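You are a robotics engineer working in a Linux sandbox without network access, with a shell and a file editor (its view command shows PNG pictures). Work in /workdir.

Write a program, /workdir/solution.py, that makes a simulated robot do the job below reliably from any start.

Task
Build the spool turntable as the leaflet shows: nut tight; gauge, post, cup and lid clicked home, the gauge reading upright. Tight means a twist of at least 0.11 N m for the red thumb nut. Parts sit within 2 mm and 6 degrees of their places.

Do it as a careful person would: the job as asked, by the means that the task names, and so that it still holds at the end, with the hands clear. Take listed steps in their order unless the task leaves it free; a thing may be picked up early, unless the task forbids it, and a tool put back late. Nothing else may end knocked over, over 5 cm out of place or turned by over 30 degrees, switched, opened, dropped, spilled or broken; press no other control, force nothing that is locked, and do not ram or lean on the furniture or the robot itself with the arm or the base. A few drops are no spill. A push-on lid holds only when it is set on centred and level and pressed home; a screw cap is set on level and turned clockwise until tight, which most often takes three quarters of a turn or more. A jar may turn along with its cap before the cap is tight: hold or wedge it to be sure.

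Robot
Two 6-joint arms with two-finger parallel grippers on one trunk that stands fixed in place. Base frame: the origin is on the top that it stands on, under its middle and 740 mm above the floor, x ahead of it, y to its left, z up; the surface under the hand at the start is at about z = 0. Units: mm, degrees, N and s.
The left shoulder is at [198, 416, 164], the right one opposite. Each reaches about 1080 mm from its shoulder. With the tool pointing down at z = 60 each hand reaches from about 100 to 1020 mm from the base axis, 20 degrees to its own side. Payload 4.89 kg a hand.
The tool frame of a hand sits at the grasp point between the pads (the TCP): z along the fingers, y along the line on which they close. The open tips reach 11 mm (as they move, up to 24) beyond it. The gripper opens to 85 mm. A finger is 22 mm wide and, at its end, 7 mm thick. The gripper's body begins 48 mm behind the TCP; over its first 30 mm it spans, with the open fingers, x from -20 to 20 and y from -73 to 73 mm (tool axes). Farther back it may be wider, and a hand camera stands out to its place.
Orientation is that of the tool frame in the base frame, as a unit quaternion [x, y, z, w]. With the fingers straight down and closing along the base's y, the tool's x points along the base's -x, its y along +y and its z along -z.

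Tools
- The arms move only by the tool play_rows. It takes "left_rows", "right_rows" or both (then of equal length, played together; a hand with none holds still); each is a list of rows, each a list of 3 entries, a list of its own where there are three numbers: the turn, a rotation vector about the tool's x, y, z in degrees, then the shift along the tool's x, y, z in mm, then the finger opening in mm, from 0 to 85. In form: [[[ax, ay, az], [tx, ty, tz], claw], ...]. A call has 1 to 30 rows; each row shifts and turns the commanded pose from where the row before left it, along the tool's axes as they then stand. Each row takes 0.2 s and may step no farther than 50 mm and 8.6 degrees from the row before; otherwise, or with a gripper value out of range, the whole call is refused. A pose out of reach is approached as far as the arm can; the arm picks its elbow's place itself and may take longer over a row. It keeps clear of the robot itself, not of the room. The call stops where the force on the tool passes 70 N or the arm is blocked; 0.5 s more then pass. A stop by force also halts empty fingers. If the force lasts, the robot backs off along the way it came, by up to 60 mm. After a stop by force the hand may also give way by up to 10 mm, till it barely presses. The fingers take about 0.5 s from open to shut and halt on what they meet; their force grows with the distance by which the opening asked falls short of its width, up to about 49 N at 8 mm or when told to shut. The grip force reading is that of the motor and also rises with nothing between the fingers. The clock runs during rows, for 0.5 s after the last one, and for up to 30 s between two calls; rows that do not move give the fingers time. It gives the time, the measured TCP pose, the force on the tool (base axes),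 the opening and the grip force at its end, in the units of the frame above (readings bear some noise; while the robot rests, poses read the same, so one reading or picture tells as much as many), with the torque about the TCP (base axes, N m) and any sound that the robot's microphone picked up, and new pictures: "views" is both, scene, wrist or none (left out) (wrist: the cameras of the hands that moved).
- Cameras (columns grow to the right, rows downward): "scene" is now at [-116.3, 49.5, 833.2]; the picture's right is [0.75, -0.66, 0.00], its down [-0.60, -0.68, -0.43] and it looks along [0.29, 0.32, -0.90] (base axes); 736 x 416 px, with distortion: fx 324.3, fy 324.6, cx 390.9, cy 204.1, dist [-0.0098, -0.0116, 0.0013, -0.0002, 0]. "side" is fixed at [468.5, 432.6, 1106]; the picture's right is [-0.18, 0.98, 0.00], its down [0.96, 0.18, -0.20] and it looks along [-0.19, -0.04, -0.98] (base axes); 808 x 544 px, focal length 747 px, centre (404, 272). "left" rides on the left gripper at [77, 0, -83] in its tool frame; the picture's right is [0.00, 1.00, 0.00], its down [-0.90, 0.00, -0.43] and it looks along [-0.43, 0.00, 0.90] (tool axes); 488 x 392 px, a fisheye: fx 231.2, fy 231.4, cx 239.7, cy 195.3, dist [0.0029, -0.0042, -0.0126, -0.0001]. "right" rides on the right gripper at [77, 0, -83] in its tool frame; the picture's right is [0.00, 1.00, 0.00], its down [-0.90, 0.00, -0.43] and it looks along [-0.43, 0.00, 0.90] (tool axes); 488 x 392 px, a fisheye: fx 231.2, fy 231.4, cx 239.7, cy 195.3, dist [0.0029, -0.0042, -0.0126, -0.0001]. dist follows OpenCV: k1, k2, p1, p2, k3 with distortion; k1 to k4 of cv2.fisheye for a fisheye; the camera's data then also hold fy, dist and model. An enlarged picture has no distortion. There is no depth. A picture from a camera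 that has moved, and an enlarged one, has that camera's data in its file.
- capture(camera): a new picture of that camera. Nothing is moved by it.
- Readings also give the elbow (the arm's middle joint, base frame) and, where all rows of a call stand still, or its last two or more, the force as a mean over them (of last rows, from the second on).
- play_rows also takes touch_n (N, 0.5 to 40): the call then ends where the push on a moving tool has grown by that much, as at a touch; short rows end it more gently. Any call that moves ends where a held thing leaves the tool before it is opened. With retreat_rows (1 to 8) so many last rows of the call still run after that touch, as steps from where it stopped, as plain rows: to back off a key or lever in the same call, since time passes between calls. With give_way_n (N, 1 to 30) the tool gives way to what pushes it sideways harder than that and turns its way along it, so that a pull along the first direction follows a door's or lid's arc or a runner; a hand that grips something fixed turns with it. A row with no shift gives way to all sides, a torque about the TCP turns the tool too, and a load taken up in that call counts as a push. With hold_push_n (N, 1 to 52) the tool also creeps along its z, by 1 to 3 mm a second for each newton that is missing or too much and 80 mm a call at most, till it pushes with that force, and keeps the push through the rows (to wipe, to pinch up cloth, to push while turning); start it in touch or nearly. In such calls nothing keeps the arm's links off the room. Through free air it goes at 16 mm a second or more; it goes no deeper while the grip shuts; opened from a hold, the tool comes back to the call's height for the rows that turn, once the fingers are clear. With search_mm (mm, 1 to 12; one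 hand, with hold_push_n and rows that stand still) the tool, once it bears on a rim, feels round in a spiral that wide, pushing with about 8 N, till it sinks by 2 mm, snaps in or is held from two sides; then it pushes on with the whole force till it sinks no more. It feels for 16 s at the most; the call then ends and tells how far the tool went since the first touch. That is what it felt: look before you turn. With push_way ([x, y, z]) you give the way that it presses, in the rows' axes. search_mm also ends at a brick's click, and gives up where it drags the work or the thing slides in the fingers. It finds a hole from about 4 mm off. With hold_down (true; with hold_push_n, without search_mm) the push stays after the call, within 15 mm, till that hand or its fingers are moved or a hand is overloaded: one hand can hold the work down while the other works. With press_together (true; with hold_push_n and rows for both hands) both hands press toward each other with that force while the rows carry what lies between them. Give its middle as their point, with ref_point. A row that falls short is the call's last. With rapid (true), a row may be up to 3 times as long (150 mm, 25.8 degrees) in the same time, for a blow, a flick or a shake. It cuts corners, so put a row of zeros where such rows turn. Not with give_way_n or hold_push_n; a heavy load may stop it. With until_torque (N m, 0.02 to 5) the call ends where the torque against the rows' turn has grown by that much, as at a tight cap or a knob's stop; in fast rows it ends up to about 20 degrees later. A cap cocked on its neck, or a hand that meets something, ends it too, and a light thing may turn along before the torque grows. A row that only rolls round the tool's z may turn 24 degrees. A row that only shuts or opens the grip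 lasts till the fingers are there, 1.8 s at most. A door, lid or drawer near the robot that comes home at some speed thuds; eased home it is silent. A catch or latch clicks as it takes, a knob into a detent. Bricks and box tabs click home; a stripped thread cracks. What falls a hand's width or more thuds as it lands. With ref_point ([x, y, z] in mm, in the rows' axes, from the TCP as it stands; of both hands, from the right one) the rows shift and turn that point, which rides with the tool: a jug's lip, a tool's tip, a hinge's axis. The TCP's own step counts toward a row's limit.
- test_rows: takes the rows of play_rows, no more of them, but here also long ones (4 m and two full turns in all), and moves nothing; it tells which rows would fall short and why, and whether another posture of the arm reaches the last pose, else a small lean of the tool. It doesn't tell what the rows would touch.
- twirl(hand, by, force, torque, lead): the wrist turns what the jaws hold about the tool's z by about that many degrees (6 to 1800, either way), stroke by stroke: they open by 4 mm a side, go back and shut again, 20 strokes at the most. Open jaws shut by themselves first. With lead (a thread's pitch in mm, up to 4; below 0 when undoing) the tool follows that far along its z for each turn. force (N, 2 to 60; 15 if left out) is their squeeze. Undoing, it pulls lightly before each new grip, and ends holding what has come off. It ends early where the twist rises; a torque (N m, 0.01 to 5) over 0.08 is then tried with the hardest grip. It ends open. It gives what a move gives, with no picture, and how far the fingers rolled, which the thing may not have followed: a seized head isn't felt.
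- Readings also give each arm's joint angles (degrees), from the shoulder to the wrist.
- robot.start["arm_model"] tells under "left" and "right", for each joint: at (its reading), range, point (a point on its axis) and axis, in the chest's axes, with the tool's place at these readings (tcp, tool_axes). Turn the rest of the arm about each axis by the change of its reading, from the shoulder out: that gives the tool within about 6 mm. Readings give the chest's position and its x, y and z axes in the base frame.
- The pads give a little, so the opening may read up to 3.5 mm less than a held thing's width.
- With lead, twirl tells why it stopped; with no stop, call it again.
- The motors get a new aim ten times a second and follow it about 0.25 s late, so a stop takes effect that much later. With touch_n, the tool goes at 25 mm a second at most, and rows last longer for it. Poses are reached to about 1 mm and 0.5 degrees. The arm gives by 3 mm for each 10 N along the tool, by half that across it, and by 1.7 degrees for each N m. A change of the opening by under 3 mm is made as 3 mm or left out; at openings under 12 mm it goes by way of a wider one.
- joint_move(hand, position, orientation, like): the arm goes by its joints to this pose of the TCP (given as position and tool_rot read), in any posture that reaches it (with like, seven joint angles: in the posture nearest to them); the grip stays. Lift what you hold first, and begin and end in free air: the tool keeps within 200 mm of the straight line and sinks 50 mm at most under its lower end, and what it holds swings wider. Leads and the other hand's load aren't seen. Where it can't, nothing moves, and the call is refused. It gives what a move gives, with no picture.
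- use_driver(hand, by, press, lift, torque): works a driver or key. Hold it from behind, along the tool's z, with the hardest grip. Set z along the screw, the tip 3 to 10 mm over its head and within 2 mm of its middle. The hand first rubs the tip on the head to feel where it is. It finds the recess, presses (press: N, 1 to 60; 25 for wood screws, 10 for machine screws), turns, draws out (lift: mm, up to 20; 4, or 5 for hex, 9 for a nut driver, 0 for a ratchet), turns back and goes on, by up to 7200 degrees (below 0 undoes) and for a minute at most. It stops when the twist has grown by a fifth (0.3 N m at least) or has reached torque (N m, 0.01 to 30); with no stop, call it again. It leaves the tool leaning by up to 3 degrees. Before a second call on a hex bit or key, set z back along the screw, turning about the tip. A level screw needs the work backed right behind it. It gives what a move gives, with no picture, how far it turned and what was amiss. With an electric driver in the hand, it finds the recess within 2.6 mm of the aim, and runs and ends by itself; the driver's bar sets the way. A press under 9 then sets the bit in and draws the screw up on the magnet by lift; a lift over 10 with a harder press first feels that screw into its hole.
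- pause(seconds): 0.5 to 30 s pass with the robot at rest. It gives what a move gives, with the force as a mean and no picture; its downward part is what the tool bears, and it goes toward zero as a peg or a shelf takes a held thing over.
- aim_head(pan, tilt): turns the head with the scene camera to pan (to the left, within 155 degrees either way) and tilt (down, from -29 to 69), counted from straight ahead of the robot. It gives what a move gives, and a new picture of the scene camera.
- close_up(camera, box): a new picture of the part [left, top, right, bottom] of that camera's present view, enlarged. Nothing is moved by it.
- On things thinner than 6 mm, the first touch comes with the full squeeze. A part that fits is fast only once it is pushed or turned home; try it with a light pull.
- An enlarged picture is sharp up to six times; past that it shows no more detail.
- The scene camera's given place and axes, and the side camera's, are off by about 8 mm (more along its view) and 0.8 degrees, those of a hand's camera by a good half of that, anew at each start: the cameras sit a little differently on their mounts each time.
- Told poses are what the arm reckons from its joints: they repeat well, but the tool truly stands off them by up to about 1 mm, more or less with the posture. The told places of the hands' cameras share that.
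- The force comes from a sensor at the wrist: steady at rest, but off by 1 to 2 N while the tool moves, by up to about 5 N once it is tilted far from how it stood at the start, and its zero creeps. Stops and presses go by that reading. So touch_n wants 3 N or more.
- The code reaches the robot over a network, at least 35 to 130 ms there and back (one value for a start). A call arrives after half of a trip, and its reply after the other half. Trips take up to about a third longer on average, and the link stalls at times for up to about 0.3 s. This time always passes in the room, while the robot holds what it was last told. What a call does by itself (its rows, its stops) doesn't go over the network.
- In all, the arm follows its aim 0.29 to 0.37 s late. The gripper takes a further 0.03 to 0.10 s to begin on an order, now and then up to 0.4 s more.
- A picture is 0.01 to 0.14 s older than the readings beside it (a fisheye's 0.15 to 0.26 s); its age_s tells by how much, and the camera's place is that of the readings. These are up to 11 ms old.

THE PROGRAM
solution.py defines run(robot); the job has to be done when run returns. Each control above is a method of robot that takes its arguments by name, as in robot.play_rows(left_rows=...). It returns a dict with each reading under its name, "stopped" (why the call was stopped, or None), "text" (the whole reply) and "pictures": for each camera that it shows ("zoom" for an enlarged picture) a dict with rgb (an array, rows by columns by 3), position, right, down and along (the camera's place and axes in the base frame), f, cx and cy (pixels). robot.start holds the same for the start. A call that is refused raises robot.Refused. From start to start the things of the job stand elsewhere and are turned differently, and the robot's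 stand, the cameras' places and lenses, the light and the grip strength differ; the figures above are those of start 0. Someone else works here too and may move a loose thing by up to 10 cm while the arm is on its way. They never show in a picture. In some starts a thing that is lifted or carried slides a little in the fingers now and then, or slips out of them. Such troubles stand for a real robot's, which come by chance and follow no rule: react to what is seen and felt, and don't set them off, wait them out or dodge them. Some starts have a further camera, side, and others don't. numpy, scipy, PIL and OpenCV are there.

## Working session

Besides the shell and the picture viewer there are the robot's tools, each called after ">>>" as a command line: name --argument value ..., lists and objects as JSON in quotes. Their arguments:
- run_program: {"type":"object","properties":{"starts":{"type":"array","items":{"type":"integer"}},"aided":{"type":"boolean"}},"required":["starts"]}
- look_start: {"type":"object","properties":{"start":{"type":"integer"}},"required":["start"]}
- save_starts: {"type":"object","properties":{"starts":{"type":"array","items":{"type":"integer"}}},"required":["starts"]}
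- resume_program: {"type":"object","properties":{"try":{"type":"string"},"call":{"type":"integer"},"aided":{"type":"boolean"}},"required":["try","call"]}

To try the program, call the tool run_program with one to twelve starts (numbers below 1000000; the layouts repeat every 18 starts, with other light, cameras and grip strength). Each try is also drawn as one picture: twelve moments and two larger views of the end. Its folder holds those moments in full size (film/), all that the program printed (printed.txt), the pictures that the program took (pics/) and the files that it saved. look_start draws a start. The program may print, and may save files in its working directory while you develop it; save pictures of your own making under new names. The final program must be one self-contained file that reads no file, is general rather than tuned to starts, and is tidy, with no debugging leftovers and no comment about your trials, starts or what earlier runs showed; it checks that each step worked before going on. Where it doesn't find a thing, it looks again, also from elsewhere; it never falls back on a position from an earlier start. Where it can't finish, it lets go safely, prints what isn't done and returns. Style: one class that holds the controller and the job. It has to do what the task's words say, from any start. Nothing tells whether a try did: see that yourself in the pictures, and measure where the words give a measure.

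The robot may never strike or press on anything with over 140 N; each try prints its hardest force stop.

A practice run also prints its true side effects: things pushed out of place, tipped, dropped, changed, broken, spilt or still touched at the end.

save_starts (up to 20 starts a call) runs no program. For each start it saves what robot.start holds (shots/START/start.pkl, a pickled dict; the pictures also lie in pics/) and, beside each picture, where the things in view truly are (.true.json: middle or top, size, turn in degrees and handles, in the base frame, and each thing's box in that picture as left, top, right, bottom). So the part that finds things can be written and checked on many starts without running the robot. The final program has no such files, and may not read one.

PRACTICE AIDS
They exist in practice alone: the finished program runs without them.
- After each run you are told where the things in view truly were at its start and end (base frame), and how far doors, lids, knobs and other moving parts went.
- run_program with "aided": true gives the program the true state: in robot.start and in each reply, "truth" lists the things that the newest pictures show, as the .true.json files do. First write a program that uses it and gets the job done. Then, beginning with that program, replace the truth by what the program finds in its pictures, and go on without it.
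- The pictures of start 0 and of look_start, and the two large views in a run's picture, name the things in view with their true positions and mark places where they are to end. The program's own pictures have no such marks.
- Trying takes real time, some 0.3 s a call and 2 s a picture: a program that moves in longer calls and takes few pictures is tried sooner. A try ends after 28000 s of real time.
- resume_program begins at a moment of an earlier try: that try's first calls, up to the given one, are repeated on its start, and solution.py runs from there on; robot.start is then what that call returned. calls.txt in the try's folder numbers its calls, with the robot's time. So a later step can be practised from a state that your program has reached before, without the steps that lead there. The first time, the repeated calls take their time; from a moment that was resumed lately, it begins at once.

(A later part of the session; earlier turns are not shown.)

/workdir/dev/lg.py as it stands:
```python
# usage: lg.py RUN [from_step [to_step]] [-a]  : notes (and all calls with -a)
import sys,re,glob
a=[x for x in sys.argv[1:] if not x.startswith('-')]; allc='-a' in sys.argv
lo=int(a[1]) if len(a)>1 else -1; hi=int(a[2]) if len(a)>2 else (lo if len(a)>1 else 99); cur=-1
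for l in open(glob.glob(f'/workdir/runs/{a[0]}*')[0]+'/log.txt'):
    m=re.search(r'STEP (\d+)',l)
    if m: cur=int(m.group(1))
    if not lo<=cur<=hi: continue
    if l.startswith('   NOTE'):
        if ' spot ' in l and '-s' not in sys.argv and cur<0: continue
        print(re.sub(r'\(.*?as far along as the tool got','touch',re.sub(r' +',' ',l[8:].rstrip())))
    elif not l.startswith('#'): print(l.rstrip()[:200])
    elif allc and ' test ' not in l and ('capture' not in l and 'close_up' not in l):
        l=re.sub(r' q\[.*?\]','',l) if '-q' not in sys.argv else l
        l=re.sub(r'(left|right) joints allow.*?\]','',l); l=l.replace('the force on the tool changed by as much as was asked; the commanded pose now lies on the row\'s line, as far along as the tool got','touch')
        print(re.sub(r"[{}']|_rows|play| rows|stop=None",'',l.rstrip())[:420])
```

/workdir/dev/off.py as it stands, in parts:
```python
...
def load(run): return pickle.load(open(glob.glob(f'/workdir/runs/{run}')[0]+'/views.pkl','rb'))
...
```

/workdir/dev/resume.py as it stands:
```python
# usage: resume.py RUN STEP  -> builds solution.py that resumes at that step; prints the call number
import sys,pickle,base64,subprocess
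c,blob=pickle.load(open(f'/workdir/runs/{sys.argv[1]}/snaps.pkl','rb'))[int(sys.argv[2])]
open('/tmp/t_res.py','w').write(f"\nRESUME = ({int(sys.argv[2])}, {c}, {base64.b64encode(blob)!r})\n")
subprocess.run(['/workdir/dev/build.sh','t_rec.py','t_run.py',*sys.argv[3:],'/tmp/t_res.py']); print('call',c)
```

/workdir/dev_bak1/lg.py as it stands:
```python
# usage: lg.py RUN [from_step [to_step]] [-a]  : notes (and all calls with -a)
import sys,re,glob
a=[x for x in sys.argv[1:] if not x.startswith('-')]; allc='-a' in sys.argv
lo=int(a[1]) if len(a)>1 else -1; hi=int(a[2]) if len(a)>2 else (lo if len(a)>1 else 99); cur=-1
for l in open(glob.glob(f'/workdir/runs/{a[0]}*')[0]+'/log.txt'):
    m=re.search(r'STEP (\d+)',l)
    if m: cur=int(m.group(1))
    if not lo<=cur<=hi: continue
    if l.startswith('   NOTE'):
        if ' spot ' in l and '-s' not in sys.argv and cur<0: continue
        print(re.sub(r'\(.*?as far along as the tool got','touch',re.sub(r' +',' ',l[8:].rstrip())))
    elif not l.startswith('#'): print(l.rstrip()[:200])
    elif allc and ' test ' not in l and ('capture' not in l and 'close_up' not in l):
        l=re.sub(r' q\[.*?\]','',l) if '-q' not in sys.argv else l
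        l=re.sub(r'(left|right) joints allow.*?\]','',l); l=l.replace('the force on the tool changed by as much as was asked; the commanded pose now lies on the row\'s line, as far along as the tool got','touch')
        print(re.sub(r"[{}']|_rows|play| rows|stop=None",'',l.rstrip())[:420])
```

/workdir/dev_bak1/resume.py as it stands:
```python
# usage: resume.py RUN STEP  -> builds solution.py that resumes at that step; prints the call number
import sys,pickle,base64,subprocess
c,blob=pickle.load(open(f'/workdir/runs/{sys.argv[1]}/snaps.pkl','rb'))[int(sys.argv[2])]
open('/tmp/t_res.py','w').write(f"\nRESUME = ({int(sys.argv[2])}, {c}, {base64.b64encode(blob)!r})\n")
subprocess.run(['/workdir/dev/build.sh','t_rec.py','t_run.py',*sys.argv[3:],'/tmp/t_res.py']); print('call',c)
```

```bash
cd /workdir/dev; cat p3_find.py; cat t_rec.py t_run.py build.sh
```

```text
    def known(self, kind):
        return next((item for item in self.things if item.kind == kind), None)

    def fit_on_table(self, view, subjects, shift, swing=0.0):
        """Matches things that stand upright, within a shift and a turn. A loose cage or
        gauge may be turned any way."""
        first = subjects[0]
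        if first.kind in ("cage", "gauge") and first.on is None:
            self.match([view], subjects, ON_TABLE, (shift, shift))
            trials = [thing(first.kind, first.pos, turn([0, 0, yaw]) @ first.rot)
                      for yaw in range(0, min(180, first.shape.repeat), 20)]
            first.rot = max(trials, key=lambda each: self.match(
                [view], [each], ON_TABLE_TURNING, (1.5, 1.5, 12))).rot
            if first.kind == "gauge" and figures_on_top(view, first) < 0:
                first.rot = turn([0, 0, 180]) @ first.rot
            shift, swing = 1.5, 2
        if swing and first.shape.repeat:
            return self.match([view], subjects, ON_TABLE_TURNING, (shift, shift, swing))
        return self.match([view], subjects, ON_TABLE, (shift, shift))

    def has_room(self, item):
        """Whether a thing could stand where it seems to, beside the known ones."""
        inner = min(item.shape.plate.half) if item.shape.reach > 60 else item.shape.reach
        points = np.vstack([ring(item.pos, share * inner, 1, 8)[0] for share in (0.1, 0.7)])
        return all(gaps(other, points).min() > 0 for other in self.things)

    def spot(self, subjects, views, around, reach):
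        """Moves a thing, with all it carries, to its best sighting round a point.
        Returns whether there is a good one."""
        first = subjects[0]
        guesses = [(suits, place, view) for view in views
                   for suits, place in likely_places(view, first.kind, around, reach)
                   if self.has_room(place)]
        best, least = None, 0.3
        for suits, place, view in sorted(guesses, key=lambda guess: -guess[0])[:10]:
            for half_turn in (0, 180) if first.kind == "base" else (0,):
                copies = [Record(**vars(item)) for item in subjects]
                move_together(copies, place.pos - first.pos,
                              turn([0, 0, half_turn]) @ place.rot @ first.rot.T)
                score = self.fit_on_table(view, copies, max(12, first.shape.reach / 9), 7)
                score *= self.colour_share(view, copies) * np.sqrt(suits)
                if score > least and self.has_room(copies[0]):
                    best, least = copies[0], score
        self.note('spot', first.kind, least, best.pos if best else None)
        if best:
            move_together(subjects, best.pos - first.pos, best.rot @ first.rot.T)
        return best is not None

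    def overlook(self, hand, places):
        """Pictures from above the places, each given as x, y and the tool's yaw."""
        self.bring_in(hand)
        views = []
        for x, y, yaw in places:
            with suppress(LookupError):
                self.travel(hand, np.array([x, y, 285.0]), stance(yaw), 85, TALLEST + 60)
                views.append(self.look(hand))
        return views

    def take_stock(self, views, kinds):
        """Adds the things of these kinds that the views show; returns the kinds not found."""
        missing = []
        for kind in kinds:
            item = thing(kind, np.zeros(3))
            around, reach = ((520, 450), 100) if kind == "leaflet" else (TABLE_MIDDLE, 480)
            if self.spot([item], views, around, reach):
                self.things.append(item)
                if kind == "leaflet":
                    self.walls[0] = item.pos[0] + 130
            else:
                missing.append(kind)
        return missing

    def search(self, hand, kinds, views=()):
        """Finds things of these kinds in the views, or else from further lookouts."""
        missing = self.take_stock(views, kinds) if views else kinds
        for each in sorted(SIDES, key=lambda name: name != hand):
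            for places in (LOOKOUTS[each][3:], LOOKOUTS[each][:3]):
                if missing:
                    missing = self.take_stock(self.overlook(each, places), missing)
        for kind in missing:
            if kind in ("leaflet", "base", "tray"):
                raise LookupError(f"the {kind} is not to be seen")
            self.hunt(hand, thing(kind, (*TABLE_MIDDLE, 0)))

    def find_again(self, hand, item):
        """Finds a thing that is no longer where it was, with all that it carries."""
        subjects = self.group(item)
        self.things = [other for other in self.things if all(other is not each for each in subjects)]
        try:
            for each in sorted(SIDES, key=lambda name: name != hand):
                for place in sorted(LOOKOUTS[each], key=lambda at: hypot(*(item.pos[:2] - at[:2]))):
                    if self.spot(subjects, self.overlook(each, [place]), item.pos, 140):
                        return
            raise LookupError(f"the {item.kind} is not to be seen")
        finally:
            self.things += subjects

    def survey(self):
        """Calibrates both cameras and finds the whole kit."""
        views = []
        for hand, kind in (("right", "gauge"), ("left", "cage")):
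            views += self.overlook(hand, LOOKOUTS[hand][:3])
            del self.things[len(FIXTURES):]
            self.take_stock(views, ["leaflet"])
            self.search(hand, [kind], views)
            for tries_left in (2, 1, 0):
                self.bring_in(hand)
                if self.calibrate(hand, self.known(kind)):
                    break
                if not tries_left:
                    raise RuntimeError(f"the {hand} camera could not be calibrated")
                self.find_again(hand, self.known(kind))
            for view in (view for view in views if view.hand == hand):
                view.pos = view.pos - self.table[hand] * UP
                mount_view(view, self.mount[hand])
        del self.things[len(FIXTURES):]
        self.search("left", KIT, views)
        tray = self.known("tray")
        for seat in TRAY_SEATS:
            ball = thing("ball", tray.pos + tray.rot @ (*seat, tray.shape.plate.top))
            ball.on = tray
            self.things.append(ball)

    def face(self, hand, point, swing, pitch, distance):
        """Takes the hand to look along the tool at a point, as nearly as may be from the
        side, slope and distance that are asked."""
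        facing = degrees(atan2(point[1] - 420 * SIDES[hand], point[0] - 60))
        points = hand_points(85)
        changes = product((0, 15, -15, 30, -30, 50, -50, 80, -80, 120, -120), (0, -10, 10, -20, -30), (0, 25, 60))
        for more_swing, more_pitch, further in sorted(changes, key=lambda c: np.abs(c) @ (1, 2.5, 0.6)):
            rot = stance(facing + swing + more_swing, pitch + more_pitch)
            pos = point - (distance + further) * rot[:, 2]
            swept = points @ rot.T + pos
            sight_line = np.linspace(pos + rot @ CAMERA_AT, np.array([*point[:2], TALLEST + 35]), 12)
            if (wrist_roll(hand, pos, rot) is not None and self.misgiving(hand, pos, rot) < 20
                    and swept[:, 2].min() > TALLEST
                    and self.room(swept).min() > 25 and self.room(sight_line).min() > 15):
                with suppress(LookupError):
                    return self.travel(hand, pos, rot, 85, TALLEST + 35)
        raise LookupError(f"the {hand} hand cannot get a view")

    def calibrate(self, hand, mark):
        """Finds how the camera sits on the hand, and the table's height, from several
        views of one part. Returns whether all the views agree."""
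        views, start, guess = [], mark.pos.copy(), np.zeros(10)
        spread = np.array([5, 5, 5, 0.5, 0.5, 0.5, 50, 50, 1.0, 200])

        def misses(view, guess):
            mount_view(view, guess[:6])
            local, pixels, normals = view.seen
            points = local @ turn([0, 0, guess[9]]).T + start + guess[6:9]
            across = ((pixels - project(view, points)) * normals).sum(1)
            return across * np.linalg.norm(start - view.eye) / view.focal[0]

        for wish in CALIBRATION_VIEWS:
            self.face(hand, start + mark.shape.top * UP, *wish)
            view = self.look(hand, mark.pos + mark.shape.top / 2 * UP, mark.shape.reach + 18)
            if not views:
                self.fit_on_table(view, [mark], 16)
                guess[9] = heading(mark.rot)
            self.match([view], [mark], IN_SPACE, (10, 10, 14))
            score = self.match([view], [mark], IN_SPACE_TURNING, (1.5, 1.5, 4, 3))
            self.note('calibrate', score, mark.pos, heading(mark.rot))
            if score < 0.5:
                break
            view.seen = ((view.seen[0] - mark.pos) @ mark.rot, *view.seen[1:])
            views.append(view)
            for scale in (5, 1, 0.3, 0.15):
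                now, *nudged = (np.concatenate([misses(view, guess + nudge) for view in views])
                                for nudge in np.vstack([np.zeros(10), np.eye(10) / 100]))
                slopes = np.vstack([100 * (now - np.array(nudged)).T, np.diag(0.3 / spread)])
                guess += robust_step(slopes, np.r_[now, -0.3 * guess / spread], scale, np.zeros(10))
            self.mount[hand] = guess[:6].copy()
            mark.pos, mark.rot = start + guess[6:9], turn([0, 0, guess[9]])
        mark.pos[2] = 0.0
        errors = [np.median(np.abs(misses(view, guess))) for view in views]
        self.note('mount', guess, np.array(errors))
        if len(views) < len(CALIBRATION_VIEWS) or max(errors) > 0.4:
            self.mount[hand] = np.zeros(6)
            return False
        self.table[hand] = guess[8]
        self.aim[hand] = (self.aim[hand][0] - guess[8] * UP, self.aim[hand][1])
        return True

    # ----------------------------------------------------------------------- finding a lost part

    def surface(self, points):
        """For each point: the height of the flat top under it, and the number of the thing
        that this belongs to (-1 for the table)."""
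        heights, owners = np.zeros(points.shape[:-1]), np.full(points.shape[:-1], -1)
        for number, item in enumerate(self.things):
            if item.kind in ("base", "tray", *DISCS):
                local, form = ((points - item.pos) @ item.rot)[..., :2], item.shape
                if form.plate:
                    tops = [((np.abs(local) < form.plate.half).all(-1), form.plate.top)]
                else:
                    solid = np.all([np.linalg.norm(local - d.at, axis=-1) >= d.bore for d in form.drums], 0)
                    tops = [(solid & (np.linalg.norm(local, axis=-1) < d.radius), d.top) for d in form.drums]
                for inside, top in tops:
                    higher = inside & (heights < item.pos[2] + top)
                    heights[higher], owners[higher] = item.pos[2] + top, number
        return heights, owners

    def strangers(self, view, form, around, reach, cell=2.0):
        """The middles of the patches round a point that no known thing explains and that
        might be a part of this shape, the likeliest first."""
        steps = np.arange(-reach, reach, cell)
        ground = np.dstack([*np.meshgrid(around[0] + steps, around[1] + steps), np.zeros((len(steps),) * 2)])
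        heights, owners = self.surface(ground)
        ground[..., 2] = heights + 0.2
        pixels = project(view, ground)
        seen = self.in_sight(view, ground.reshape(-1, 3), []).reshape(heights.shape)
        suits = sample(colour_mask(view, form.colour), pixels) * seen
        light = sample(view.soft.max(2) ** 2, pixels)
        for number in np.unique(owners[seen & (owners >= 0)]):
            cells = seen & (owners == number)
            if suits[cells].mean() > 0.6:
                suits[cells] = light[cells] > 1.5 * np.median(light[cells])
        if form.colour == "grey":
            cells = seen & (owners < 0)
            suits[cells] = 1 - sample(colour_mask(view, "mat"), pixels)[cells]
        outer = hypot(form.reach, form.top / 2) + 5
        offsets = np.arange(-(outer + 10) // cell, (outer + 10) // cell + 1) * cell
        radii = np.hypot(*np.meshgrid(offsets, offsets))
        inside, rim = (cv2.filter2D(suits, -1, mask / mask.sum(), borderType=cv2.BORDER_CONSTANT)
                       for mask in (radii < 0.85 * form.reach, (radii > outer) & (radii < outer + 10)))
        scores, found = inside * (1 - 1.5 * rim), []
        while len(found) < 12 and scores.max() > 0.2:
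            row, column = np.unravel_index(scores.argmax(), scores.shape)
            toward_eye = view.eye - ground[row, column]
            found.append(ground[row, column] + toward_eye / toward_eye[2] * min(form.reach, form.top / 2))
            cv2.circle(scores, (int(column), int(row)), int(outer / cell), 0, -1)
        return found

    def likeness(self, views, part, score):
        """An edge score, marked down if the part lacks its colour or cuts into its floor."""
        points = skin(part.shape) @ part.rot.T + part.pos
        sunk = (self.surface(points)[0] - points[:, 2]).clip(0).mean() + max(0, -2 - points[:, 2].min())
        points += 0.3 * (middle_of(part) - points)
        shares = [sample(colour_mask(view, part.shape.colour), project(view, points)[None]).mean()
                  for view in views]
        return score * min(1, 2.5 * np.mean(shares)) - 0.05 * sunk

    def make_out(self, hand, part, guess):
        """Looks at a place from two sides. If the part is there, finds how it lies."""
        views, size = [], hypot(part.shape.reach, part.shape.top / 2)
        for swing in (-45, 45):
            self.face(hand, guess, swing, 0, 75)
            views.append(self.look(hand, guess, size + 18))
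        if part.kind == "ball":
            for middle in self.strangers(views[-1], part.shape, guess, 30, 0.5)[:1] or [guess]:
                part.pos, part.rot = middle * [1, 1, 0] + self.surface(middle[None])[0] * UP, np.eye(3)
            score = self.match(views, [part], IN_SPACE, (4, 4, 4))
            self.note('made out', part.kind, score, part.pos, [gleams(view, part) for view in views])
            return score > 0.2 and any(gleams(view, part) for view in views)
        results = []
        for spin in ways_to_fall(part.kind):
            part.rot = turn(spin)
            part.pos = guess - part.shape.top / 2 * part.rot[:, 2]
            self.match(views, [part], IN_SPACE, (14, 14, 14))
            if not any(spin):
                self.fit_on_table(views[-1], [part], 2)
            score = self.match(views, [part], tipping(part), (3, 3, 3, 18, 18))
            results.append((self.likeness(views, part, score), part.pos, part.rot))
        score, part.pos, part.rot = max(results, key=lambda each: each[0] + 0.08 * (tilt_of(each[2]) < 6))
        if part.kind in REVERSIBLE and part.rot[2, 2] < 0:
            part.pos, part.rot = part.pos + part.shape.top * part.rot[:, 2], part.rot @ turn([180, 0, 0])
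        self.note('made out', part.kind, score, part.pos, part.rot[:, 2], sorted({(round(float(r[0]), 2), 10 * round(tilt_of(r[2]) / 10)) for r in results})[::-1][:5])
        if tilt_of(part.rot) < 6:
            part.rot = np.eye(3)
            self.fit_on_table(views[-1], [part], 2)
        return score > 0.33

    def hunt(self, hand, part, guesses=()):
        """Finds a part wherever and however it lies: at the guessed middles, round its last
        known place, or else anywhere on the table."""
        last, tried = (part.pos, part.rot), []
        around = part.pos * [1, 1, 0] + 20 * UP
        outlooks = [(each, place) for each in sorted(SIDES, key=lambda name: name != hand) for place
                    in [-40, 50] + sorted(LOOKOUTS[each], key=lambda at: hypot(*(around[:2] - at[:2])))]
        self.things = [item for item in self.things if item is not part]
        try:
            for hand, place in outlooks:
                with suppress(LookupError):
                    if place in LOOKOUTS[hand]:
                        view, reach = self.overlook(hand, [place])[0], 280
                        around = np.array([*place[:2], 20.0])
                    else:
                        self.bring_in(hand)
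                        self.face(hand, last[0] * [1, 1, 0], place, -10, 150)
                        view, reach, around = self.look(hand), 190, last[0]
                    found = self.strangers(view, part.shape, around, reach)
                    self.note('strangers', hand, place, np.array(found))
                    for guess in [*guesses, *found]:
                        if (guess[1] > -120 and guess[0] < self.walls[0] and self.room(guess[None])[0] > -4
                                and all(np.linalg.norm(guess - other) > 10 for other in tried)):
                            with suppress(LookupError):
                                if self.make_out(hand, part, guess) and all(
                                        np.linalg.norm(middle_of(twin) - middle_of(part)) > part.shape.reach
                                        for twin in self.things if twin.kind == part.kind):
                                    floor = self.surface(skin(part.shape) + part.pos)[0].max()
                                    if not tilt_of(part.rot) and abs(part.pos[2] - floor) < 4:
                                        part.pos[2] = floor
                                    return
                                tried.append(guess)
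            part.pos, part.rot = last
            raise LookupError(f"the {part.kind} is not to be seen")
        finally:
            self.things.append(part)

    def note(self, *words):
        pass


import pickle, copy, time
np.set_printoptions(precision=2, suppress=True, linewidth=200)
VIEWS = []
_look = TurntableBuilder.look
def look(self, hand, at=None, radius=0.0):
    v = _look(self, hand, at, radius)
    VIEWS.append(dict(hand=hand, pos=v.pos.copy(), rot=v.rot, opening=v.opening, focal=v.focal, dist=v.dist, centre=v.centre,
                      png=cv2.imencode('.png', v.rgb)[1], mount=self.mount[hand].copy(), table=self.table[hand], at=None if at is None else np.array(at), tag=getattr(self, 'tag', ''), t=self.state['time_s'],
                      things=[(t.kind, t.pos.copy(), t.rot.copy(), t.on.kind if t.on else None, bool(self.held and self.held.part is t)) for t in self.things]))
    return v
TurntableBuilder.look = look
def dump():
    pickle.dump(VIEWS, open('views.pkl', 'wb'))
    open('log.txt', 'w').write('\n'.join(LOG))
LOG = []
COUNT = [0]
class Spy:
    def __init__(self, robot): self.r = robot; self.start = robot.start; self.Refused = robot.Refused
    def __getattr__(self, name):
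        def f(**k):
            COUNT[0] += 1
            r = getattr(self.r, name)(**k)
            h = 'left' if 'left_rows' in k or k.get('hand') == 'left' or k.get('camera') == 'left' else 'right'
            o = {a: (b if not a.endswith('rows') else f'{len(b)} rows, claw {b[-1][2]:.1f}') for a, b in k.items()}
            if name == 'test_rows': LOG.append(f"#{COUNT[0]} test {o} {r['text'][:200]}")
            elif h + '_position' in r and name not in ('capture', 'close_up'):
                LOG.append(f"#{COUNT[0]} {r['time_s']} {name} {o} -> {r[h + '_position']} F{r[h + '_ft_force']} T{r[h + '_wrist_torque']} w{r[h + '_width']} g{r[h + '_gripper_force']} q{r[h + '_joint angles']} stop={r['stopped']} "
                           + ' | '.join(l for l in r['text'].split('\n') if not l.startswith(('left_', 'right_', 'time_s', 'chest', 'head pan')))[:600]
                           + (' TRUTH ' + ' '.join(f"{t['name']}{t['centre']}y{t['yaw']}t{t['tilt']}" for t in r['truth']) if r.get('truth') else ''))
            else: LOG.append(f"#{COUNT[0]} {name}")
            return r
        return f
_init = TurntableBuilder.__init__
TurntableBuilder.__init__ = lambda self, robot: _init(self, Spy(robot))
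def note(self, *words):
    text = ' '.join([f"#{COUNT[0]} {self.state['time_s']:.0f}s"] + [str(np.round(w, 2) if isinstance(w, (float, np.ndarray)) else w) for w in words])
    LOG.append('   NOTE ' + text)
    if words[0] in ('TROUBLE', 'GAVE UP'):
        import traceback, sys
        tb = traceback.extract_tb(sys.exc_info()[2])
        LOG.append('   NOTE     at ' + ' > '.join(f'{f.name}:{f.lineno}' for f in tb) + ' ' + type(words[1]).__name__)
        TROUBLES.append(f"{self.state['time_s']:.0f}s {str(words[1])[:70]}")
        if len(TROUBLES) > 12: raise SystemError('too many troubles')
TROUBLES = []
TurntableBuilder.note = note

SNAPS = {}
def snap(self, number):
    d = {k: v for k, v in vars(self).items() if k not in ('robot', 'state', 'troubles')}
    d['lens'] = {h: {k: (v if k != 'rgb' else np.zeros(v.shape[:2] + (0,))) for k, v in l.items()} for h, l in self.lens.items()}
    for t in self.things: t.shape = None
    SNAPS[number] = (COUNT[0], pickle.dumps(d))
    for t in self.things: t.shape = SHAPES[t.kind]
    self.note('STEP', number, STEPS[number].kind if number < len(STEPS) else '')
    if number >= STOP: raise SystemExit
    self.number = number
TurntableBuilder.snap = snap
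RESUME = None
STOP = 99
def run(robot):
    try:
        if RESUME:
            import base64
            b = TurntableBuilder.__new__(TurntableBuilder)
            vars(b).update(pickle.loads(base64.b64decode(RESUME[2]))); b.robot, b.state = Spy(robot), robot.start
            b.troubles = (RuntimeError, LookupError, robot.Refused)
            COUNT[0] = RESUME[1]; b.__dict__.setdefault("walls", np.array([610., 1020.])); b.clicked = False; b.tried = []
            for t in b.things: t.shape = SHAPES[t.kind]; t.marks = None
            b.run(RESUME[0])
        else:
            b = TurntableBuilder(robot)
            b.run()
    except SystemExit: pass
    except Exception as e:
        import traceback; LOG.append(traceback.format_exc()); print('FAILED', repr(e)[:200])
    finally:
        print('troubles:', TROUBLES, 'cpu', round(time.process_time()))
        dump(); pickle.dump(SNAPS, open('snaps.pkl', 'wb'))
#!/bin/bash
# usage: build.sh [tail files]
cd /workdir/dev; cat p[0-9]_*.py > /workdir/dev/sol.py; cat sol.py "$@" > /workdir/solution.py; python3 -m py_compile /workdir/solution.py
```

```bash
cd /workdir/dev; python3 lg.py 032_start126 17 | cut -c1-220 | head -70
```

```text
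#614 1233s STEP 17 spool
#614 1233s plan spool (30, 0) 12.22
#618 1242s sight spool 0.71 True [1.65 0.71 0. ] -0.0
#622 1249s grip spool 24.9 38.8 [-0.5 1.6 0.7] [-0.09 0.1 0.02]
#623 1249s sight spool 0.7 True [0.03 0.04 0. ] -0.0
#624 1249s marks 577 0.86
#628 1261s in hand 0.2 0.57 [2.47 0. 5.8 ] -1.04 25.2
#628 1261s TROUBLE the spool has slid in the fingers
 at mount_next:1801 > insert:1618 > take_aim:1603 > check_grip:1469 RuntimeError
#633 1278s put down [483.62 58.02 42.77] 0.0 [-0.22 0.08 11.25]
#639 1290s base 0.55 [ 0.22 -1.51 0.03] [308.62 411.23 0. ] -98.47
#643 1299s strangers right -40 [[487.35 94.28 22.2 ]
 [436.32  79.7   22.2 ]
 [538.37 108.86  22.2 ]
 [476.41  41.43  22.2 ]
 [452.72 134.38  22.2 ]
 [527.44  56.01  22.2 ]
 [503.75 148.95  22.2 ]]
#649 1308s made out spool 0.65 [483.37 93.81 -0.66] [0. 0. 1.] [(0.65, 0), (0.02, 10), (0.01, 10)]
#649 1308s plan spool (60, 0) 12.6
#649 1308s plan spool (60, 0) 12.6
#652 1317s sight spool 0.66 True [ 0.22 -0.44 0. ] -0.0
#656 1325s grip spool 24.9 39.3 [-0.8 0.1 2.1] [-0.24 -0.03 -0.38]
#657 1325s sight spool 0.65 True [-0.2 -0.14 0. ] -0.0
#658 1325s marks 555 0.83
#662 1336s in hand 0.92 0.91 [ 0.09 -0. 0.11] -0.11 24.9
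#663 1336s base 0.5 [ 1.45 -1.07 -0.01] [307.3 410. 0. ] -98.37
#664 1336s support 0.68 [-0.05 0.18 0. ] [310.96 434.92 31. ] -98.37
#667 1340s in hand 0.89 0.88 [ 0.02 -0. 0.08] -0.01 24.9
#670 1347s lowered None -0.35 [-0.5 0.5 1.9]
#670 1347s inserted -0.35 False
#671 1347s in hand 0.84 0.83 [ 0.05 -0. 0.13] -0.04 24.9
#674 1351s base 0.58 [ 0.12 0.12 -0. ] [307.16 410.1 0. ] -98.16
#675 1351s placed 0.62 True [-0.43 0.05 0.61] 0.0
```

```bash
cd /workdir/dev; sed -n 1,330p p1_geometry.py
```

```text
"""Builds the spool turntable with both arms, guided by the two hand cameras.

Every thing is modelled as a few drums and slabs. The models are matched to the
edges in the pictures to find where things are, and the same models keep the
hands clear of them. Lengths are in mm, angles in degrees, forces in N.
"""

from contextlib import suppress
from itertools import compress, islice, product, takewhile
from math import acos, asin, atan2, cos, degrees, hypot, radians, sin
from types import SimpleNamespace as Record

import cv2
import numpy as np
from scipy.spatial.transform import Rotation

UP = np.array([0.0, 0.0, 1.0])
ON_TABLE = np.eye(6)[[0, 1]]
ON_TABLE_TURNING = np.eye(6)[[0, 1, 5]]
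IN_SPACE = np.eye(6)[[0, 1, 2]]
IN_SPACE_TURNING = np.eye(6)[[0, 1, 2, 5]]

# --------------------------------------------------------------------------- the kit


def drum(radius, bottom, top, bevel=0.0, bore=0.0, funnel=0.0, at=(0.0, 0.0)):
    """An upright cylinder with a bevelled top edge and, maybe, a funnelled bore."""
    return Record(radius=radius, bottom=bottom, top=top, bevel=bevel, bore=bore,
                  funnel=funnel, at=np.array(at, float))


def slab(length, width, bottom, top, corner=0.0):
    """A plate with rounded corners, centred on the thing's origin."""
    return Record(half=np.array([length, width]) / 2, bottom=bottom, top=top, corner=corner)


def shape(colour, drums=(), plate=None, grip=None, repeat=0):
    """grip: width between the fingers, and their lowest height over the thing's foot.
    repeat: the turn after which it looks the same again; 0 for a round thing."""
    reach = np.linalg.norm(plate.half) if plate and not drums else max(
        [np.linalg.norm(d.at) + d.radius for d in drums] + [max(plate.half) if plate else 0])
    top = max([d.top for d in drums] + [plate.top if plate else 0])
    return Record(colour=colour, drums=drums, plate=plate, grip=grip, repeat=repeat,
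                  reach=reach, top=top, span=hypot(reach, max(top, 0.7 * reach if plate else 0)))


MIDDLE, STUD, GAUGE_RING, SOCKET = (0.0, 0.0), (-25.0, 0.0), (76.0, -36.0), (80.0, 41.5)
POD_RINGS = [(-91.0, -50.0), (-91.0, 50.0)]
BASE_CORNERS = [(110, 70), (-110, 70), (-110, -70), (110, -70)]
POCKETS = [(36 * cos(radians(a)), 36 * sin(radians(a))) for a in range(0, 360, 60)]
TRAY_SEATS = list(product((-46.0, 0.0, 46.0), (-23.0, 23.0)))

SHAPES = {
    "leaflet": shape("grey", plate=slab(297, 420, -150, 0), repeat=360),
    "base": shape("grey", [drum(5, 12, 51.2, 1, at=STUD), drum(3, 51.2, 62, 1.2, at=STUD),
                           drum(24.4, 12, 19.2, 0, 21.25, 1.2, GAUGE_RING),
                           drum(12, 12, 30, 0, 8.2, 1.2, SOCKET)]
                  + [drum(16.6, 12, 24, 0, 13.35, 1.2, at) for at in POD_RINGS],
                  slab(220, 140, 0, 12, 10), (10, 36), 360),
    "tray": shape("grey", [drum(10, 5, 9, at=at) for at in TRAY_SEATS],
                  slab(140, 90, 0, 5, 6), repeat=180),
    "spool": shape("grey", [drum(50, 41, 44, 0, 26, 2), drum(46.5, 3, 41), drum(50, 0, 3)],
                   grip=(26, 18)),
    "platter": shape("blue", [drum(54.7, 0, 5), drum(25.4, 5, 19, 2, 5.2)], grip=(50.8, 6.5)),
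    "race": shape("grey", [drum(50, 0, 3), drum(15, 3, 14, 0, 5.2)], grip=(30, 4.5)),
    "cage": shape("orange", [drum(50, 0, 6), drum(20, 6, 14.5, 0, 15.4)]
                  + [drum(0, 6, 6, 0, 8.3, at=at) for at in POCKETS], grip=(40, 7.3), repeat=60),
    "gauge": shape("grey", [drum(21, 0, 17.2, 1)], slab(30, 20, 17.2, 17.2), (42, 8.7), 360),
    "pod": shape("grey", [drum(13, 35, 40, 1.2), drum(12.95, 5, 35), drum(13, 1.2, 5), drum(11.8, 0, 1.2)],
                 grip=(26, 19)),
    "cup": shape("yellow", [drum(15, 0, 21.3, 0, 11.3, 1.1)], grip=(30, 4)),
    "lid": shape("teal", [drum(15, 0, 14, 1)], grip=(30, 3)),
    "felt": shape("pink", [drum(11, 0, 18, 1)], grip=(22, 9.7)),
    "nut": shape("red", [drum(10.9, 0, 13, 0, 3), drum(0, 13, 13, 0, 4)], grip=(22, 2.5)),
    "post": shape("grey", [drum(8, 0, 38), drum(5, 38, 47, 1.2)], grip=(16, 21)),
    "stud": shape("grey", [drum(5, 12, 62)], grip=(10, 36)),
    "column": shape("grey", [drum(75, 0, 30), drum(66, 30, 220)]),
    "mast": shape("grey", [drum(46, 0, 115), drum(36, 90, 115, at=(42, 0)),
                           drum(30, 115, 300, at=(-10, 0))]),
    "ball": shape("grey", [drum(7, 2, 16, 3)], grip=(16, 5)),
}
DISCS = ("race", "cage", "platter", "spool")
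REVERSIBLE = ("pod", "felt", "spool")
BALL_RADIUS = 8.0
SPOOL_WALL = 36.8
FELT_PINCH = 19.5
LEAFLET_SLOPE = 62.0
NUT_HOME, NUT_TORQUE, THREAD_PITCH = 51.2, 0.18, 1.0


def fitting(kind, hand, support, site, entry, seat, clicks=False):
    """A step of the leaflet: a part goes to a site on its support. Its foot begins to
    engage at the height `entry` over the table and comes to rest at `seat`."""
    where = np.add(SUPPORTS[support], site)
    hover = max(entry, 63 if tuple(where) == STUD else 0) + 9
    return Record(kind=kind, hand=hand, support=support, site=site, where=where, hover=hover,
                  entry=entry, seat=seat, clicks=clicks)


SUPPORTS = {"base": MIDDLE, "race": STUD, "cage": STUD, "platter": STUD, "post": SOCKET, "cup": SOCKET}
STEPS = [
    *(fitting("pod", "left", "base", site, 24, 12) for site in POD_RINGS),
    fitting("gauge", "right", "base", GAUGE_RING, 19.2, 12, clicks=True),
    fitting("race", "left", "base", STUD, 51.2, 12),
    fitting("cage", "left", "race", MIDDLE, 26, 15),
    *(fitting("ball", "left", "cage", site, 21, 15) for site in POCKETS),
    fitting("platter", "right", "base", STUD, 51.2, 31),
    fitting("nut", "right", "base", STUD, 62, 57),
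    fitting("post", "right", "base", SOCKET, 30, 12, clicks=True),
    fitting("cup", "right", "post", MIDDLE, 59, 50, clicks=True),
    fitting("felt", "right", "cup", MIDDLE, 71.3, 63.3),
    fitting("lid", "right", "cup", MIDDLE, 81.3, 71.3, clicks=True),
    fitting("spool", "right", "platter", MIDDLE, 50, 36),
]


def run_of(steps):
    """The first steps, as far as one hand does them."""
    return list(takewhile(lambda step: step.hand == steps[0].hand, steps))


# Colours as log(red / green), log(blue / green) and log(green), less those of the mat.
COLOURS = [
    ("mat", (0, 0, -0.1)), ("grey", (0.24, 0.11, 0.42)), ("grey", (0.23, 0.16, -0.7)),
    ("orange", (0.82, -0.45, -0.26)), ("blue", (-0.22, 0.65, -0.26)),
    ("pink", (0.62, 0.25, -0.04)), ("red", (1.05, 0.05, -0.5)), ("yellow", (0.42, -0.9, 0.15)),
    ("teal", (-0.55, 0.12, 0.1)), ("green", (-0.6, -0.6, -0.5)),
]

# --------------------------------------------------------------------------- the robot

SIDES = {"left": 1.0, "right": -1.0}
CAMERA_AT = np.array([77.0, 0.0, -83.0])
CAMERA_AXES = Rotation.from_euler("xyz", [-25.52, 0, 90], degrees=True).as_matrix()
MAST = np.array([-160.0, 0.0, 250.0])
PITCHES = (0, -10, -20, 10, -30, -40)
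STEEP_PITCHES = range(-60, 31, 5)
APPROACH, RELEASE = 12.0, 7.0
FIXTURES = [("column", (60, 420, 0)), ("column", (60, -420, 0)), ("mast", (0, 0, 0))]


def turn(vector):
    """The rotation matrix of a rotation vector in degrees."""
    return cv2.Rodrigues(np.radians(np.asarray(vector, float)))[0]


def turn_between(first, second):
    """The rotation vector from one orientation to another, in the axes of the first."""
    return Rotation.from_matrix(first.T @ second).as_rotvec(degrees=True)


def wrap(angle, period=360):
    return (angle + period / 2) % period - period / 2


def heading(rot):
    """The turn of a thing about the vertical."""
    return degrees(atan2(-rot[0, 1], rot[1, 1]))


def tilt_of(rot):
    """How far a thing is from upright."""
    return degrees(acos(np.clip(rot[2, 2], -1, 1)))


def stance(yaw, pitch=0.0):
    """The tool pointing down with its camera on the -x side, tipped by pitch (below 0:
    toward the camera's side) and then turned by yaw."""
    return turn([0, 0, yaw]) @ turn([0, 180 - pitch, 0])


def pitch_of(rot):
    return degrees(asin(np.clip(-rot[2, 0], -1, 1)))


def tip_length(opening):
    """How far the fingertips reach beyond the TCP."""
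    return float(np.interp(opening, [0, 16, 30, 42, 50, 70, 85],
                           [24.3, 24.4, 23.7, 22.4, 21.0, 16.4, 11.2]))


def hand_points(opening):
    """Points on the outside of the fingers, the gripper and its camera, in tool axes."""
    inner, tip = opening / 2, tip_length(opening)
    points = []
    for back, thick in ((0, 7.3), (8, 7.3), (17, 8), (27, 15), (37, 24), (50, 34)):
        points += [(x, side * y, tip - back) for x in (-11, -5.5, 0, 5.5, 11)
                   for y in (inner, inner + thick) for side in (-1, 1)]
    points += [(x, y, z) for x in (-22, 22) for y in (-74, -37, 0, 37, 74) for z in (-48, -80)]
    points += [(radius * cos(a), radius * sin(a), z) for a in np.arange(8) * np.pi / 4
               for radius, z in ((46, -90), (46, -150), (65, -210), (65, -300))]
    points += [CAMERA_AT + corner for corner in product((-22, 22), repeat=3)]
    return np.array(points, float)


def grip_pose(part, yaw, pitch):
    """The tool's pose when it grips a standing part at this yaw and pitch."""
    width, low = part.shape.grip
    rot, side = stance(yaw, pitch), 1 if pitch > 0 else -1
    inset = 6.0 if part.kind == "ball" else 11 * cos(radians(pitch)) * (1 - abs(pitch) / 55)
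    corner = part.pos + low * UP + turn([0, 0, yaw]) @ (-side * inset, 0, 0)
    aside = SPOOL_WALL if part.kind == "spool" else 0.0
    return corner - rot @ (11 * side, aside, tip_length(width)), rot


def rescue_grips(part):
    """The tool poses that grip a part however it lies, with the fingers closing level."""
    axis, tilt = part.rot[:, 2], tilt_of(part.rot)
    toward = degrees(atan2(axis[1], axis[0]))
    yaws = (toward, toward + 180) if 6 < tilt < 170 else range(0, 360, 30)
    if tilt < 40:
        lean = Rotation.align_vectors([axis], [UP])[0].as_matrix()
        for yaw, pitch, higher in product(yaws, (20, *PITCHES), (0, 2)):
            pos, rot = grip_pose(thing(part.kind, higher * UP), yaw, pitch)
            yield part.pos + lean @ pos, lean @ rot
    elif part.kind not in DISCS:
        for yaw, pitch, depth in product(yaws, STEEP_PITCHES, (10, 7, 5.5, 4.5)):
            inside = depth / (cos(radians(pitch)) + abs(sin(radians(pitch))))
            rot = stance(yaw, pitch)
            point = np.sign(pitch) * (11 - inside), 0, tip_length(part.shape.grip[0]) - inside
            yield middle_of(part) - rot @ point, rot


def grip_on(hand, part, pos, rot):
    """How a part lies in a hand that is at this pose."""
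    return Record(hand=hand, part=part, pos=(part.pos - pos) @ rot, rot=rot.T @ part.rot,
                  origin=part.pos.copy(), score=None)


def resting_pitch(grip):
    """The tool's pitch at which a held part is best stood on the table, and how poorly."""
    part = grip.part
    body = skin(part.shape) @ grip.rot.T + grip.pos
    fingers = hand_points(part.shape.grip[0] + RELEASE)
    options = []
    for pitch in STEEP_PITCHES:
        rot = stance(0, pitch)
        drop = max(0.0, (body @ rot[2]).min() - (fingers @ rot[2]).min())
        lean = 0.0 if part.kind == "ball" else unsteadiness(part, rot @ grip.rot)
        options.append((lean + drop / 8 + abs(pitch) / 400, pitch))
    return min(options)[::-1]


def off_line(point, first, second):
    """The distance of a point from the line between two others."""
    way = second - first
    along = min(1.0, max(0.0, (point - first) @ way / (way @ way)))
    return float(np.linalg.norm(point - first - along * way))


def wrist_roll(hand, pos, rot):
    """The last joint's angle at this tool pose; None if the arm can't take the pose
    with its elbow up and clear of the robot."""
    side, along = SIDES[hand], rot[:, 2]
    foot = np.array([60.0, 420.0 * side, 0.0])
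    hub = foot + 164 * UP
    wrist = pos - 242 * along - hub
    out = hypot(wrist[0], wrist[1])
    if out < 150:
        return None
    swing = atan2(wrist[1], wrist[0]) + side * asin(134 / out)
    ahead = np.array([cos(swing), sin(swing), 0])
    aside = side * np.array([sin(swing), -cos(swing), 0])
    if abs(swing) > radians(167) or abs(along @ aside) > 0.82:
        return None
    link = ahead * -(along @ UP) + UP * (along @ ahead)
    link /= np.linalg.norm(link)
    span = wrist - 100 * link - 134 * aside
    bend = (span @ span - 425 ** 2 - 392 ** 2) / (2 * 425 * 392)
    if not cos(radians(157.5)) < bend < cos(radians(10)):
        return None
    lean = atan2(span @ ahead, span[2]) - atan2(392 * sin(acos(bend)), 425 + 392 * bend)
    elbow = hub + 425 * (sin(lean) * ahead + cos(lean) * UP)
    shoulder, upper_end = hub + 138 * aside, elbow + 138 * aside
    camera, body = pos + rot @ CAMERA_AT, pos - 90 * along
    other = foot * [1, -1, 1]
    roll = degrees(atan2(np.cross(link, rot[:, 0]) @ along, -link @ rot[:, 0]))
    margins = [
        168 - abs(roll),
        off_line(camera, foot, hub) - 105,
        min(off_line(camera, hub, shoulder), off_line(camera, shoulder, upper_end)) - 114,
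        off_line(camera, elbow, hub + span) - 112,
        min(off_line(body, hub, shoulder), off_line(body, shoulder, upper_end)) - 146,
        off_line(MAST, shoulder, upper_end) - 228,
        hypot(*(upper_end - MAST)[:2]) - 185,
        off_line(camera, other, other + 200 * UP) - 108,
        min(off_line(body + k * rot[:, 1], other, other + 200 * UP) - least
            for k, least in ((-50, 128), (0, 133), (50, 128))),
    ]
    return roll if min(margins) > 0 else None


def well_in_reach(hand, pos, rot, spare=8.0):
    """Whether the arm can take this pose and those a little to each side of it."""
    return all(wrist_roll(hand, pos + spare * np.array(way), rot) is not None
               for way in ((1, 0, 0), (-1, 0, 0), (0, 1, 0), (0, -1, 0)))


def in_reach(step, pos, rot, spare=8.0):
    """Whether a step's hand gets to its site while the base stands at this pose."""
    part = thing(step.kind, pos + rot @ (*step.where, step.seat))
    yaws = range(0, 360, 30)
    if step.kind == "nut":
        return sum(well_in_reach(step.hand, *grip_pose(part, yaw, 0), spare) for yaw in yaws) > 10
    return any(well_in_reach(step.hand, *grip_pose(part, yaw, pitch), spare)
               for pitch in PITCHES for yaw in yaws)


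# --------------------------------------------------------------------------- solids


def thing(kind, pos, rot=None):
    """A thing of the kit at a place; `on` is the thing that carries it, if any."""
    return Record(kind=kind, shape=SHAPES[kind], pos=np.array(pos, float),
                  rot=np.eye(3) if rot is None else rot, on=None, marks=None)


def middle_of(item):
    return item.pos + item.shape.top / 2 * item.rot[:, 2]


def tipping(item):
    """The ways in which a round thing can move: three shifts, and two tips about its middle."""
    tips = [np.r_[np.cross(np.radians(axis), item.pos - middle_of(item)), axis] for axis in item.rot.T[:2]]
    return np.vstack([IN_SPACE, tips])


def ways_to_fall(kind):
    """The turns from upright, as rotation vectors, from which a dropped part is matched."""
    tilts = [15, 30] if kind in DISCS else [25, 60, 90] if kind in REVERSIBLE else [25, 60, 90, 120, 155]
```

```bash
cd /workdir/dev; cat vw.py | head -30; python3 - <<'E'
import pickle
V=pickle.load(open('/workdir/runs/032_start126/views.pkl','rb'))
for i,v in enumerate(V): print(i,v['t'],v['at'] is not None)
E
python3 vw.py 032_start126 2,3 2 600
```

```text
# usage: vw.py RUN i,j,k [cols] [size] [-r]: montage of recorded views with the model as it stood *after* (next view's world)
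from off import *
D=load(sys.argv[1]+'*'); idx=eval('['+sys.argv[2]+']'); b=builder(); ims=[]
a=[x for x in sys.argv[3:] if not x.startswith('-')]
for i in idx:
    v=view(D[i]); b.things=world(D[min(i+1,len(D)-1) if '-n' in sys.argv else i])
    ims.append(draw(b,v,[] if '-r' in sys.argv else [t for t in b.things if t.kind!='leaflet'],1))
print(len(D),[(i,D[i]['t']) for i in idx])
mont(ims,int(a[0]) if a else 3,size=int(a[1]) if len(a)>1 else 400,labels=idx,rot=False)
0 1241.5 True
1 1249.3 True
2 1249.3 True
3 1261.1 True
4 1290.3 False
5 1298.6 False
6 1302.4 True
7 1308.1 True
8 1317.0 True
9 1324.8 True
10 1324.8 True
11 1335.8 True
12 1335.8 False
13 1335.8 True
14 1340.0 True
15 1346.6 True
16 1350.7 False
17 1350.7 True
18 [(2, 1249.3), (3, 1261.1)]
```

View /tmp/a.png

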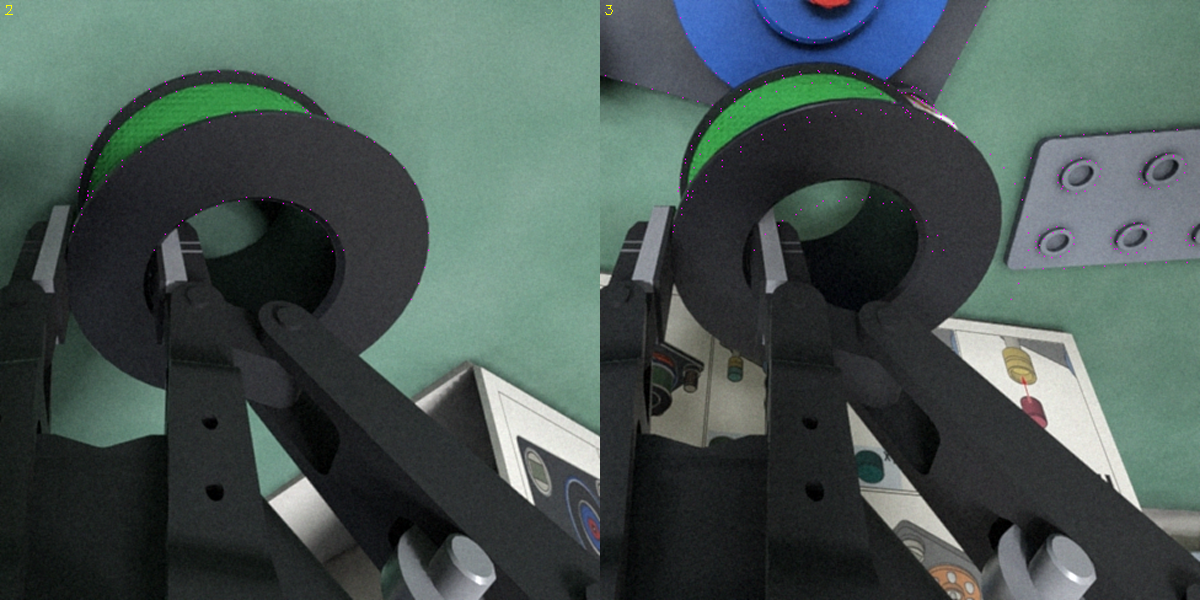

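```bash
cd /workdir/dev; python3 resume.py 029_start128 17
```

```text
call 668
```

>>> resume_program --try "029_start128" --call 668

```text
start 128: the program ran to its end; ended at 1353 s after 34 calls; force stops 0; side effects: none; picture: runs/033_start128/film.png
truly, at the start (base frame, mm): turntable base middle [252.0, 443.0, 31.0], turned -81.0 degrees; race disc middle [100.0, 644.0, 7.0], turned -107.0 degrees; ball cage middle [149.0, 802.0, 7.0], turned -58.0 degrees; spool platter middle [60.0, 285.0, 10.0], turned -114.0 degrees; sample spool middle [420.0, 126.0, 22.0], turned -116.0 degrees; steel ball middle [291.0, 716.0, 13.0], turned -97.0 degrees; steel ball middle [286.0, 670.0, 13.0], turned -97.0 degrees; steel ball middle [280.0, 625.0, 13.0], turned -97.0 degrees; steel ball middle [337.0, 711.0, 13.0], turned -97.0 degrees; steel ball middle [331.0, 665.0, 13.0], turned -97.0 degrees; steel ball middle [326.0, 619.0, 13.0], turned -97.0 degrees; felt plug middle [342.0, 293.0, 9.0], turned -77.0 degrees; desiccant pod middle [222.0, 686.0, 20.0], turned -72.0 degrees; desiccant pod middle [262.0, 836.0, 20.0], turned -91.0 degrees; red thumb nut middle [160.0, 149.0, 7.0], turned -92.0 degrees; wiper post middle [216.0, 247.0, 24.0], turned -85.0 degrees
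truly, at the end (base frame, mm): turntable base middle [283.0, 411.0, 31.0], turned -82.0 degrees; race disc middle [279.0, 436.0, 19.0], turned 156.0 degrees; ball cage middle [280.0, 436.0, 22.0], turned -141.0 degrees; spool platter middle [279.0, 436.0, 40.0], turned -120.0 degrees; sample spool middle [279.0, 435.0, 58.0], turned -152.0 degrees; steel ball middle [245.0, 449.0, 23.0], turned -172.0 degrees; steel ball middle [308.0, 458.0, 23.0], turned -124.0 degrees; steel ball middle [286.0, 400.0, 23.0], turned 131.0 degrees; steel ball middle [252.0, 413.0, 23.0], turned -136.0 degrees; steel ball middle [274.0, 472.0, 23.0], turned -77.0 degrees; steel ball middle [314.0, 423.0, 23.0], turned -166.0 degrees; felt plug middle [336.0, 337.0, 72.0], turned -114.0 degrees; desiccant pod middle [221.0, 493.0, 32.0], turned -175.0 degrees; desiccant pod middle [319.0, 508.0, 32.0], turned -130.0 degrees; red thumb nut middle [279.0, 436.0, 58.0], turned -159.0 degrees; wiper post middle [336.0, 338.0, 36.0], turned -92.0 degrees
troubles: [] cpu 9
```

```bash
cd /workdir/dev; ./build.sh t_rec.py t_run.py; tail -3 /workdir/solution.py | cut -c1-200; rm -rf /workdir/dev_bak2; cp -r /workdir/dev /workdir/dev_bak2
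```

```text
    finally:
        print('troubles:', TROUBLES, 'cpu', round(time.process_time()))
        dump(); pickle.dump(SNAPS, open('snaps.pkl', 'wb'))
```

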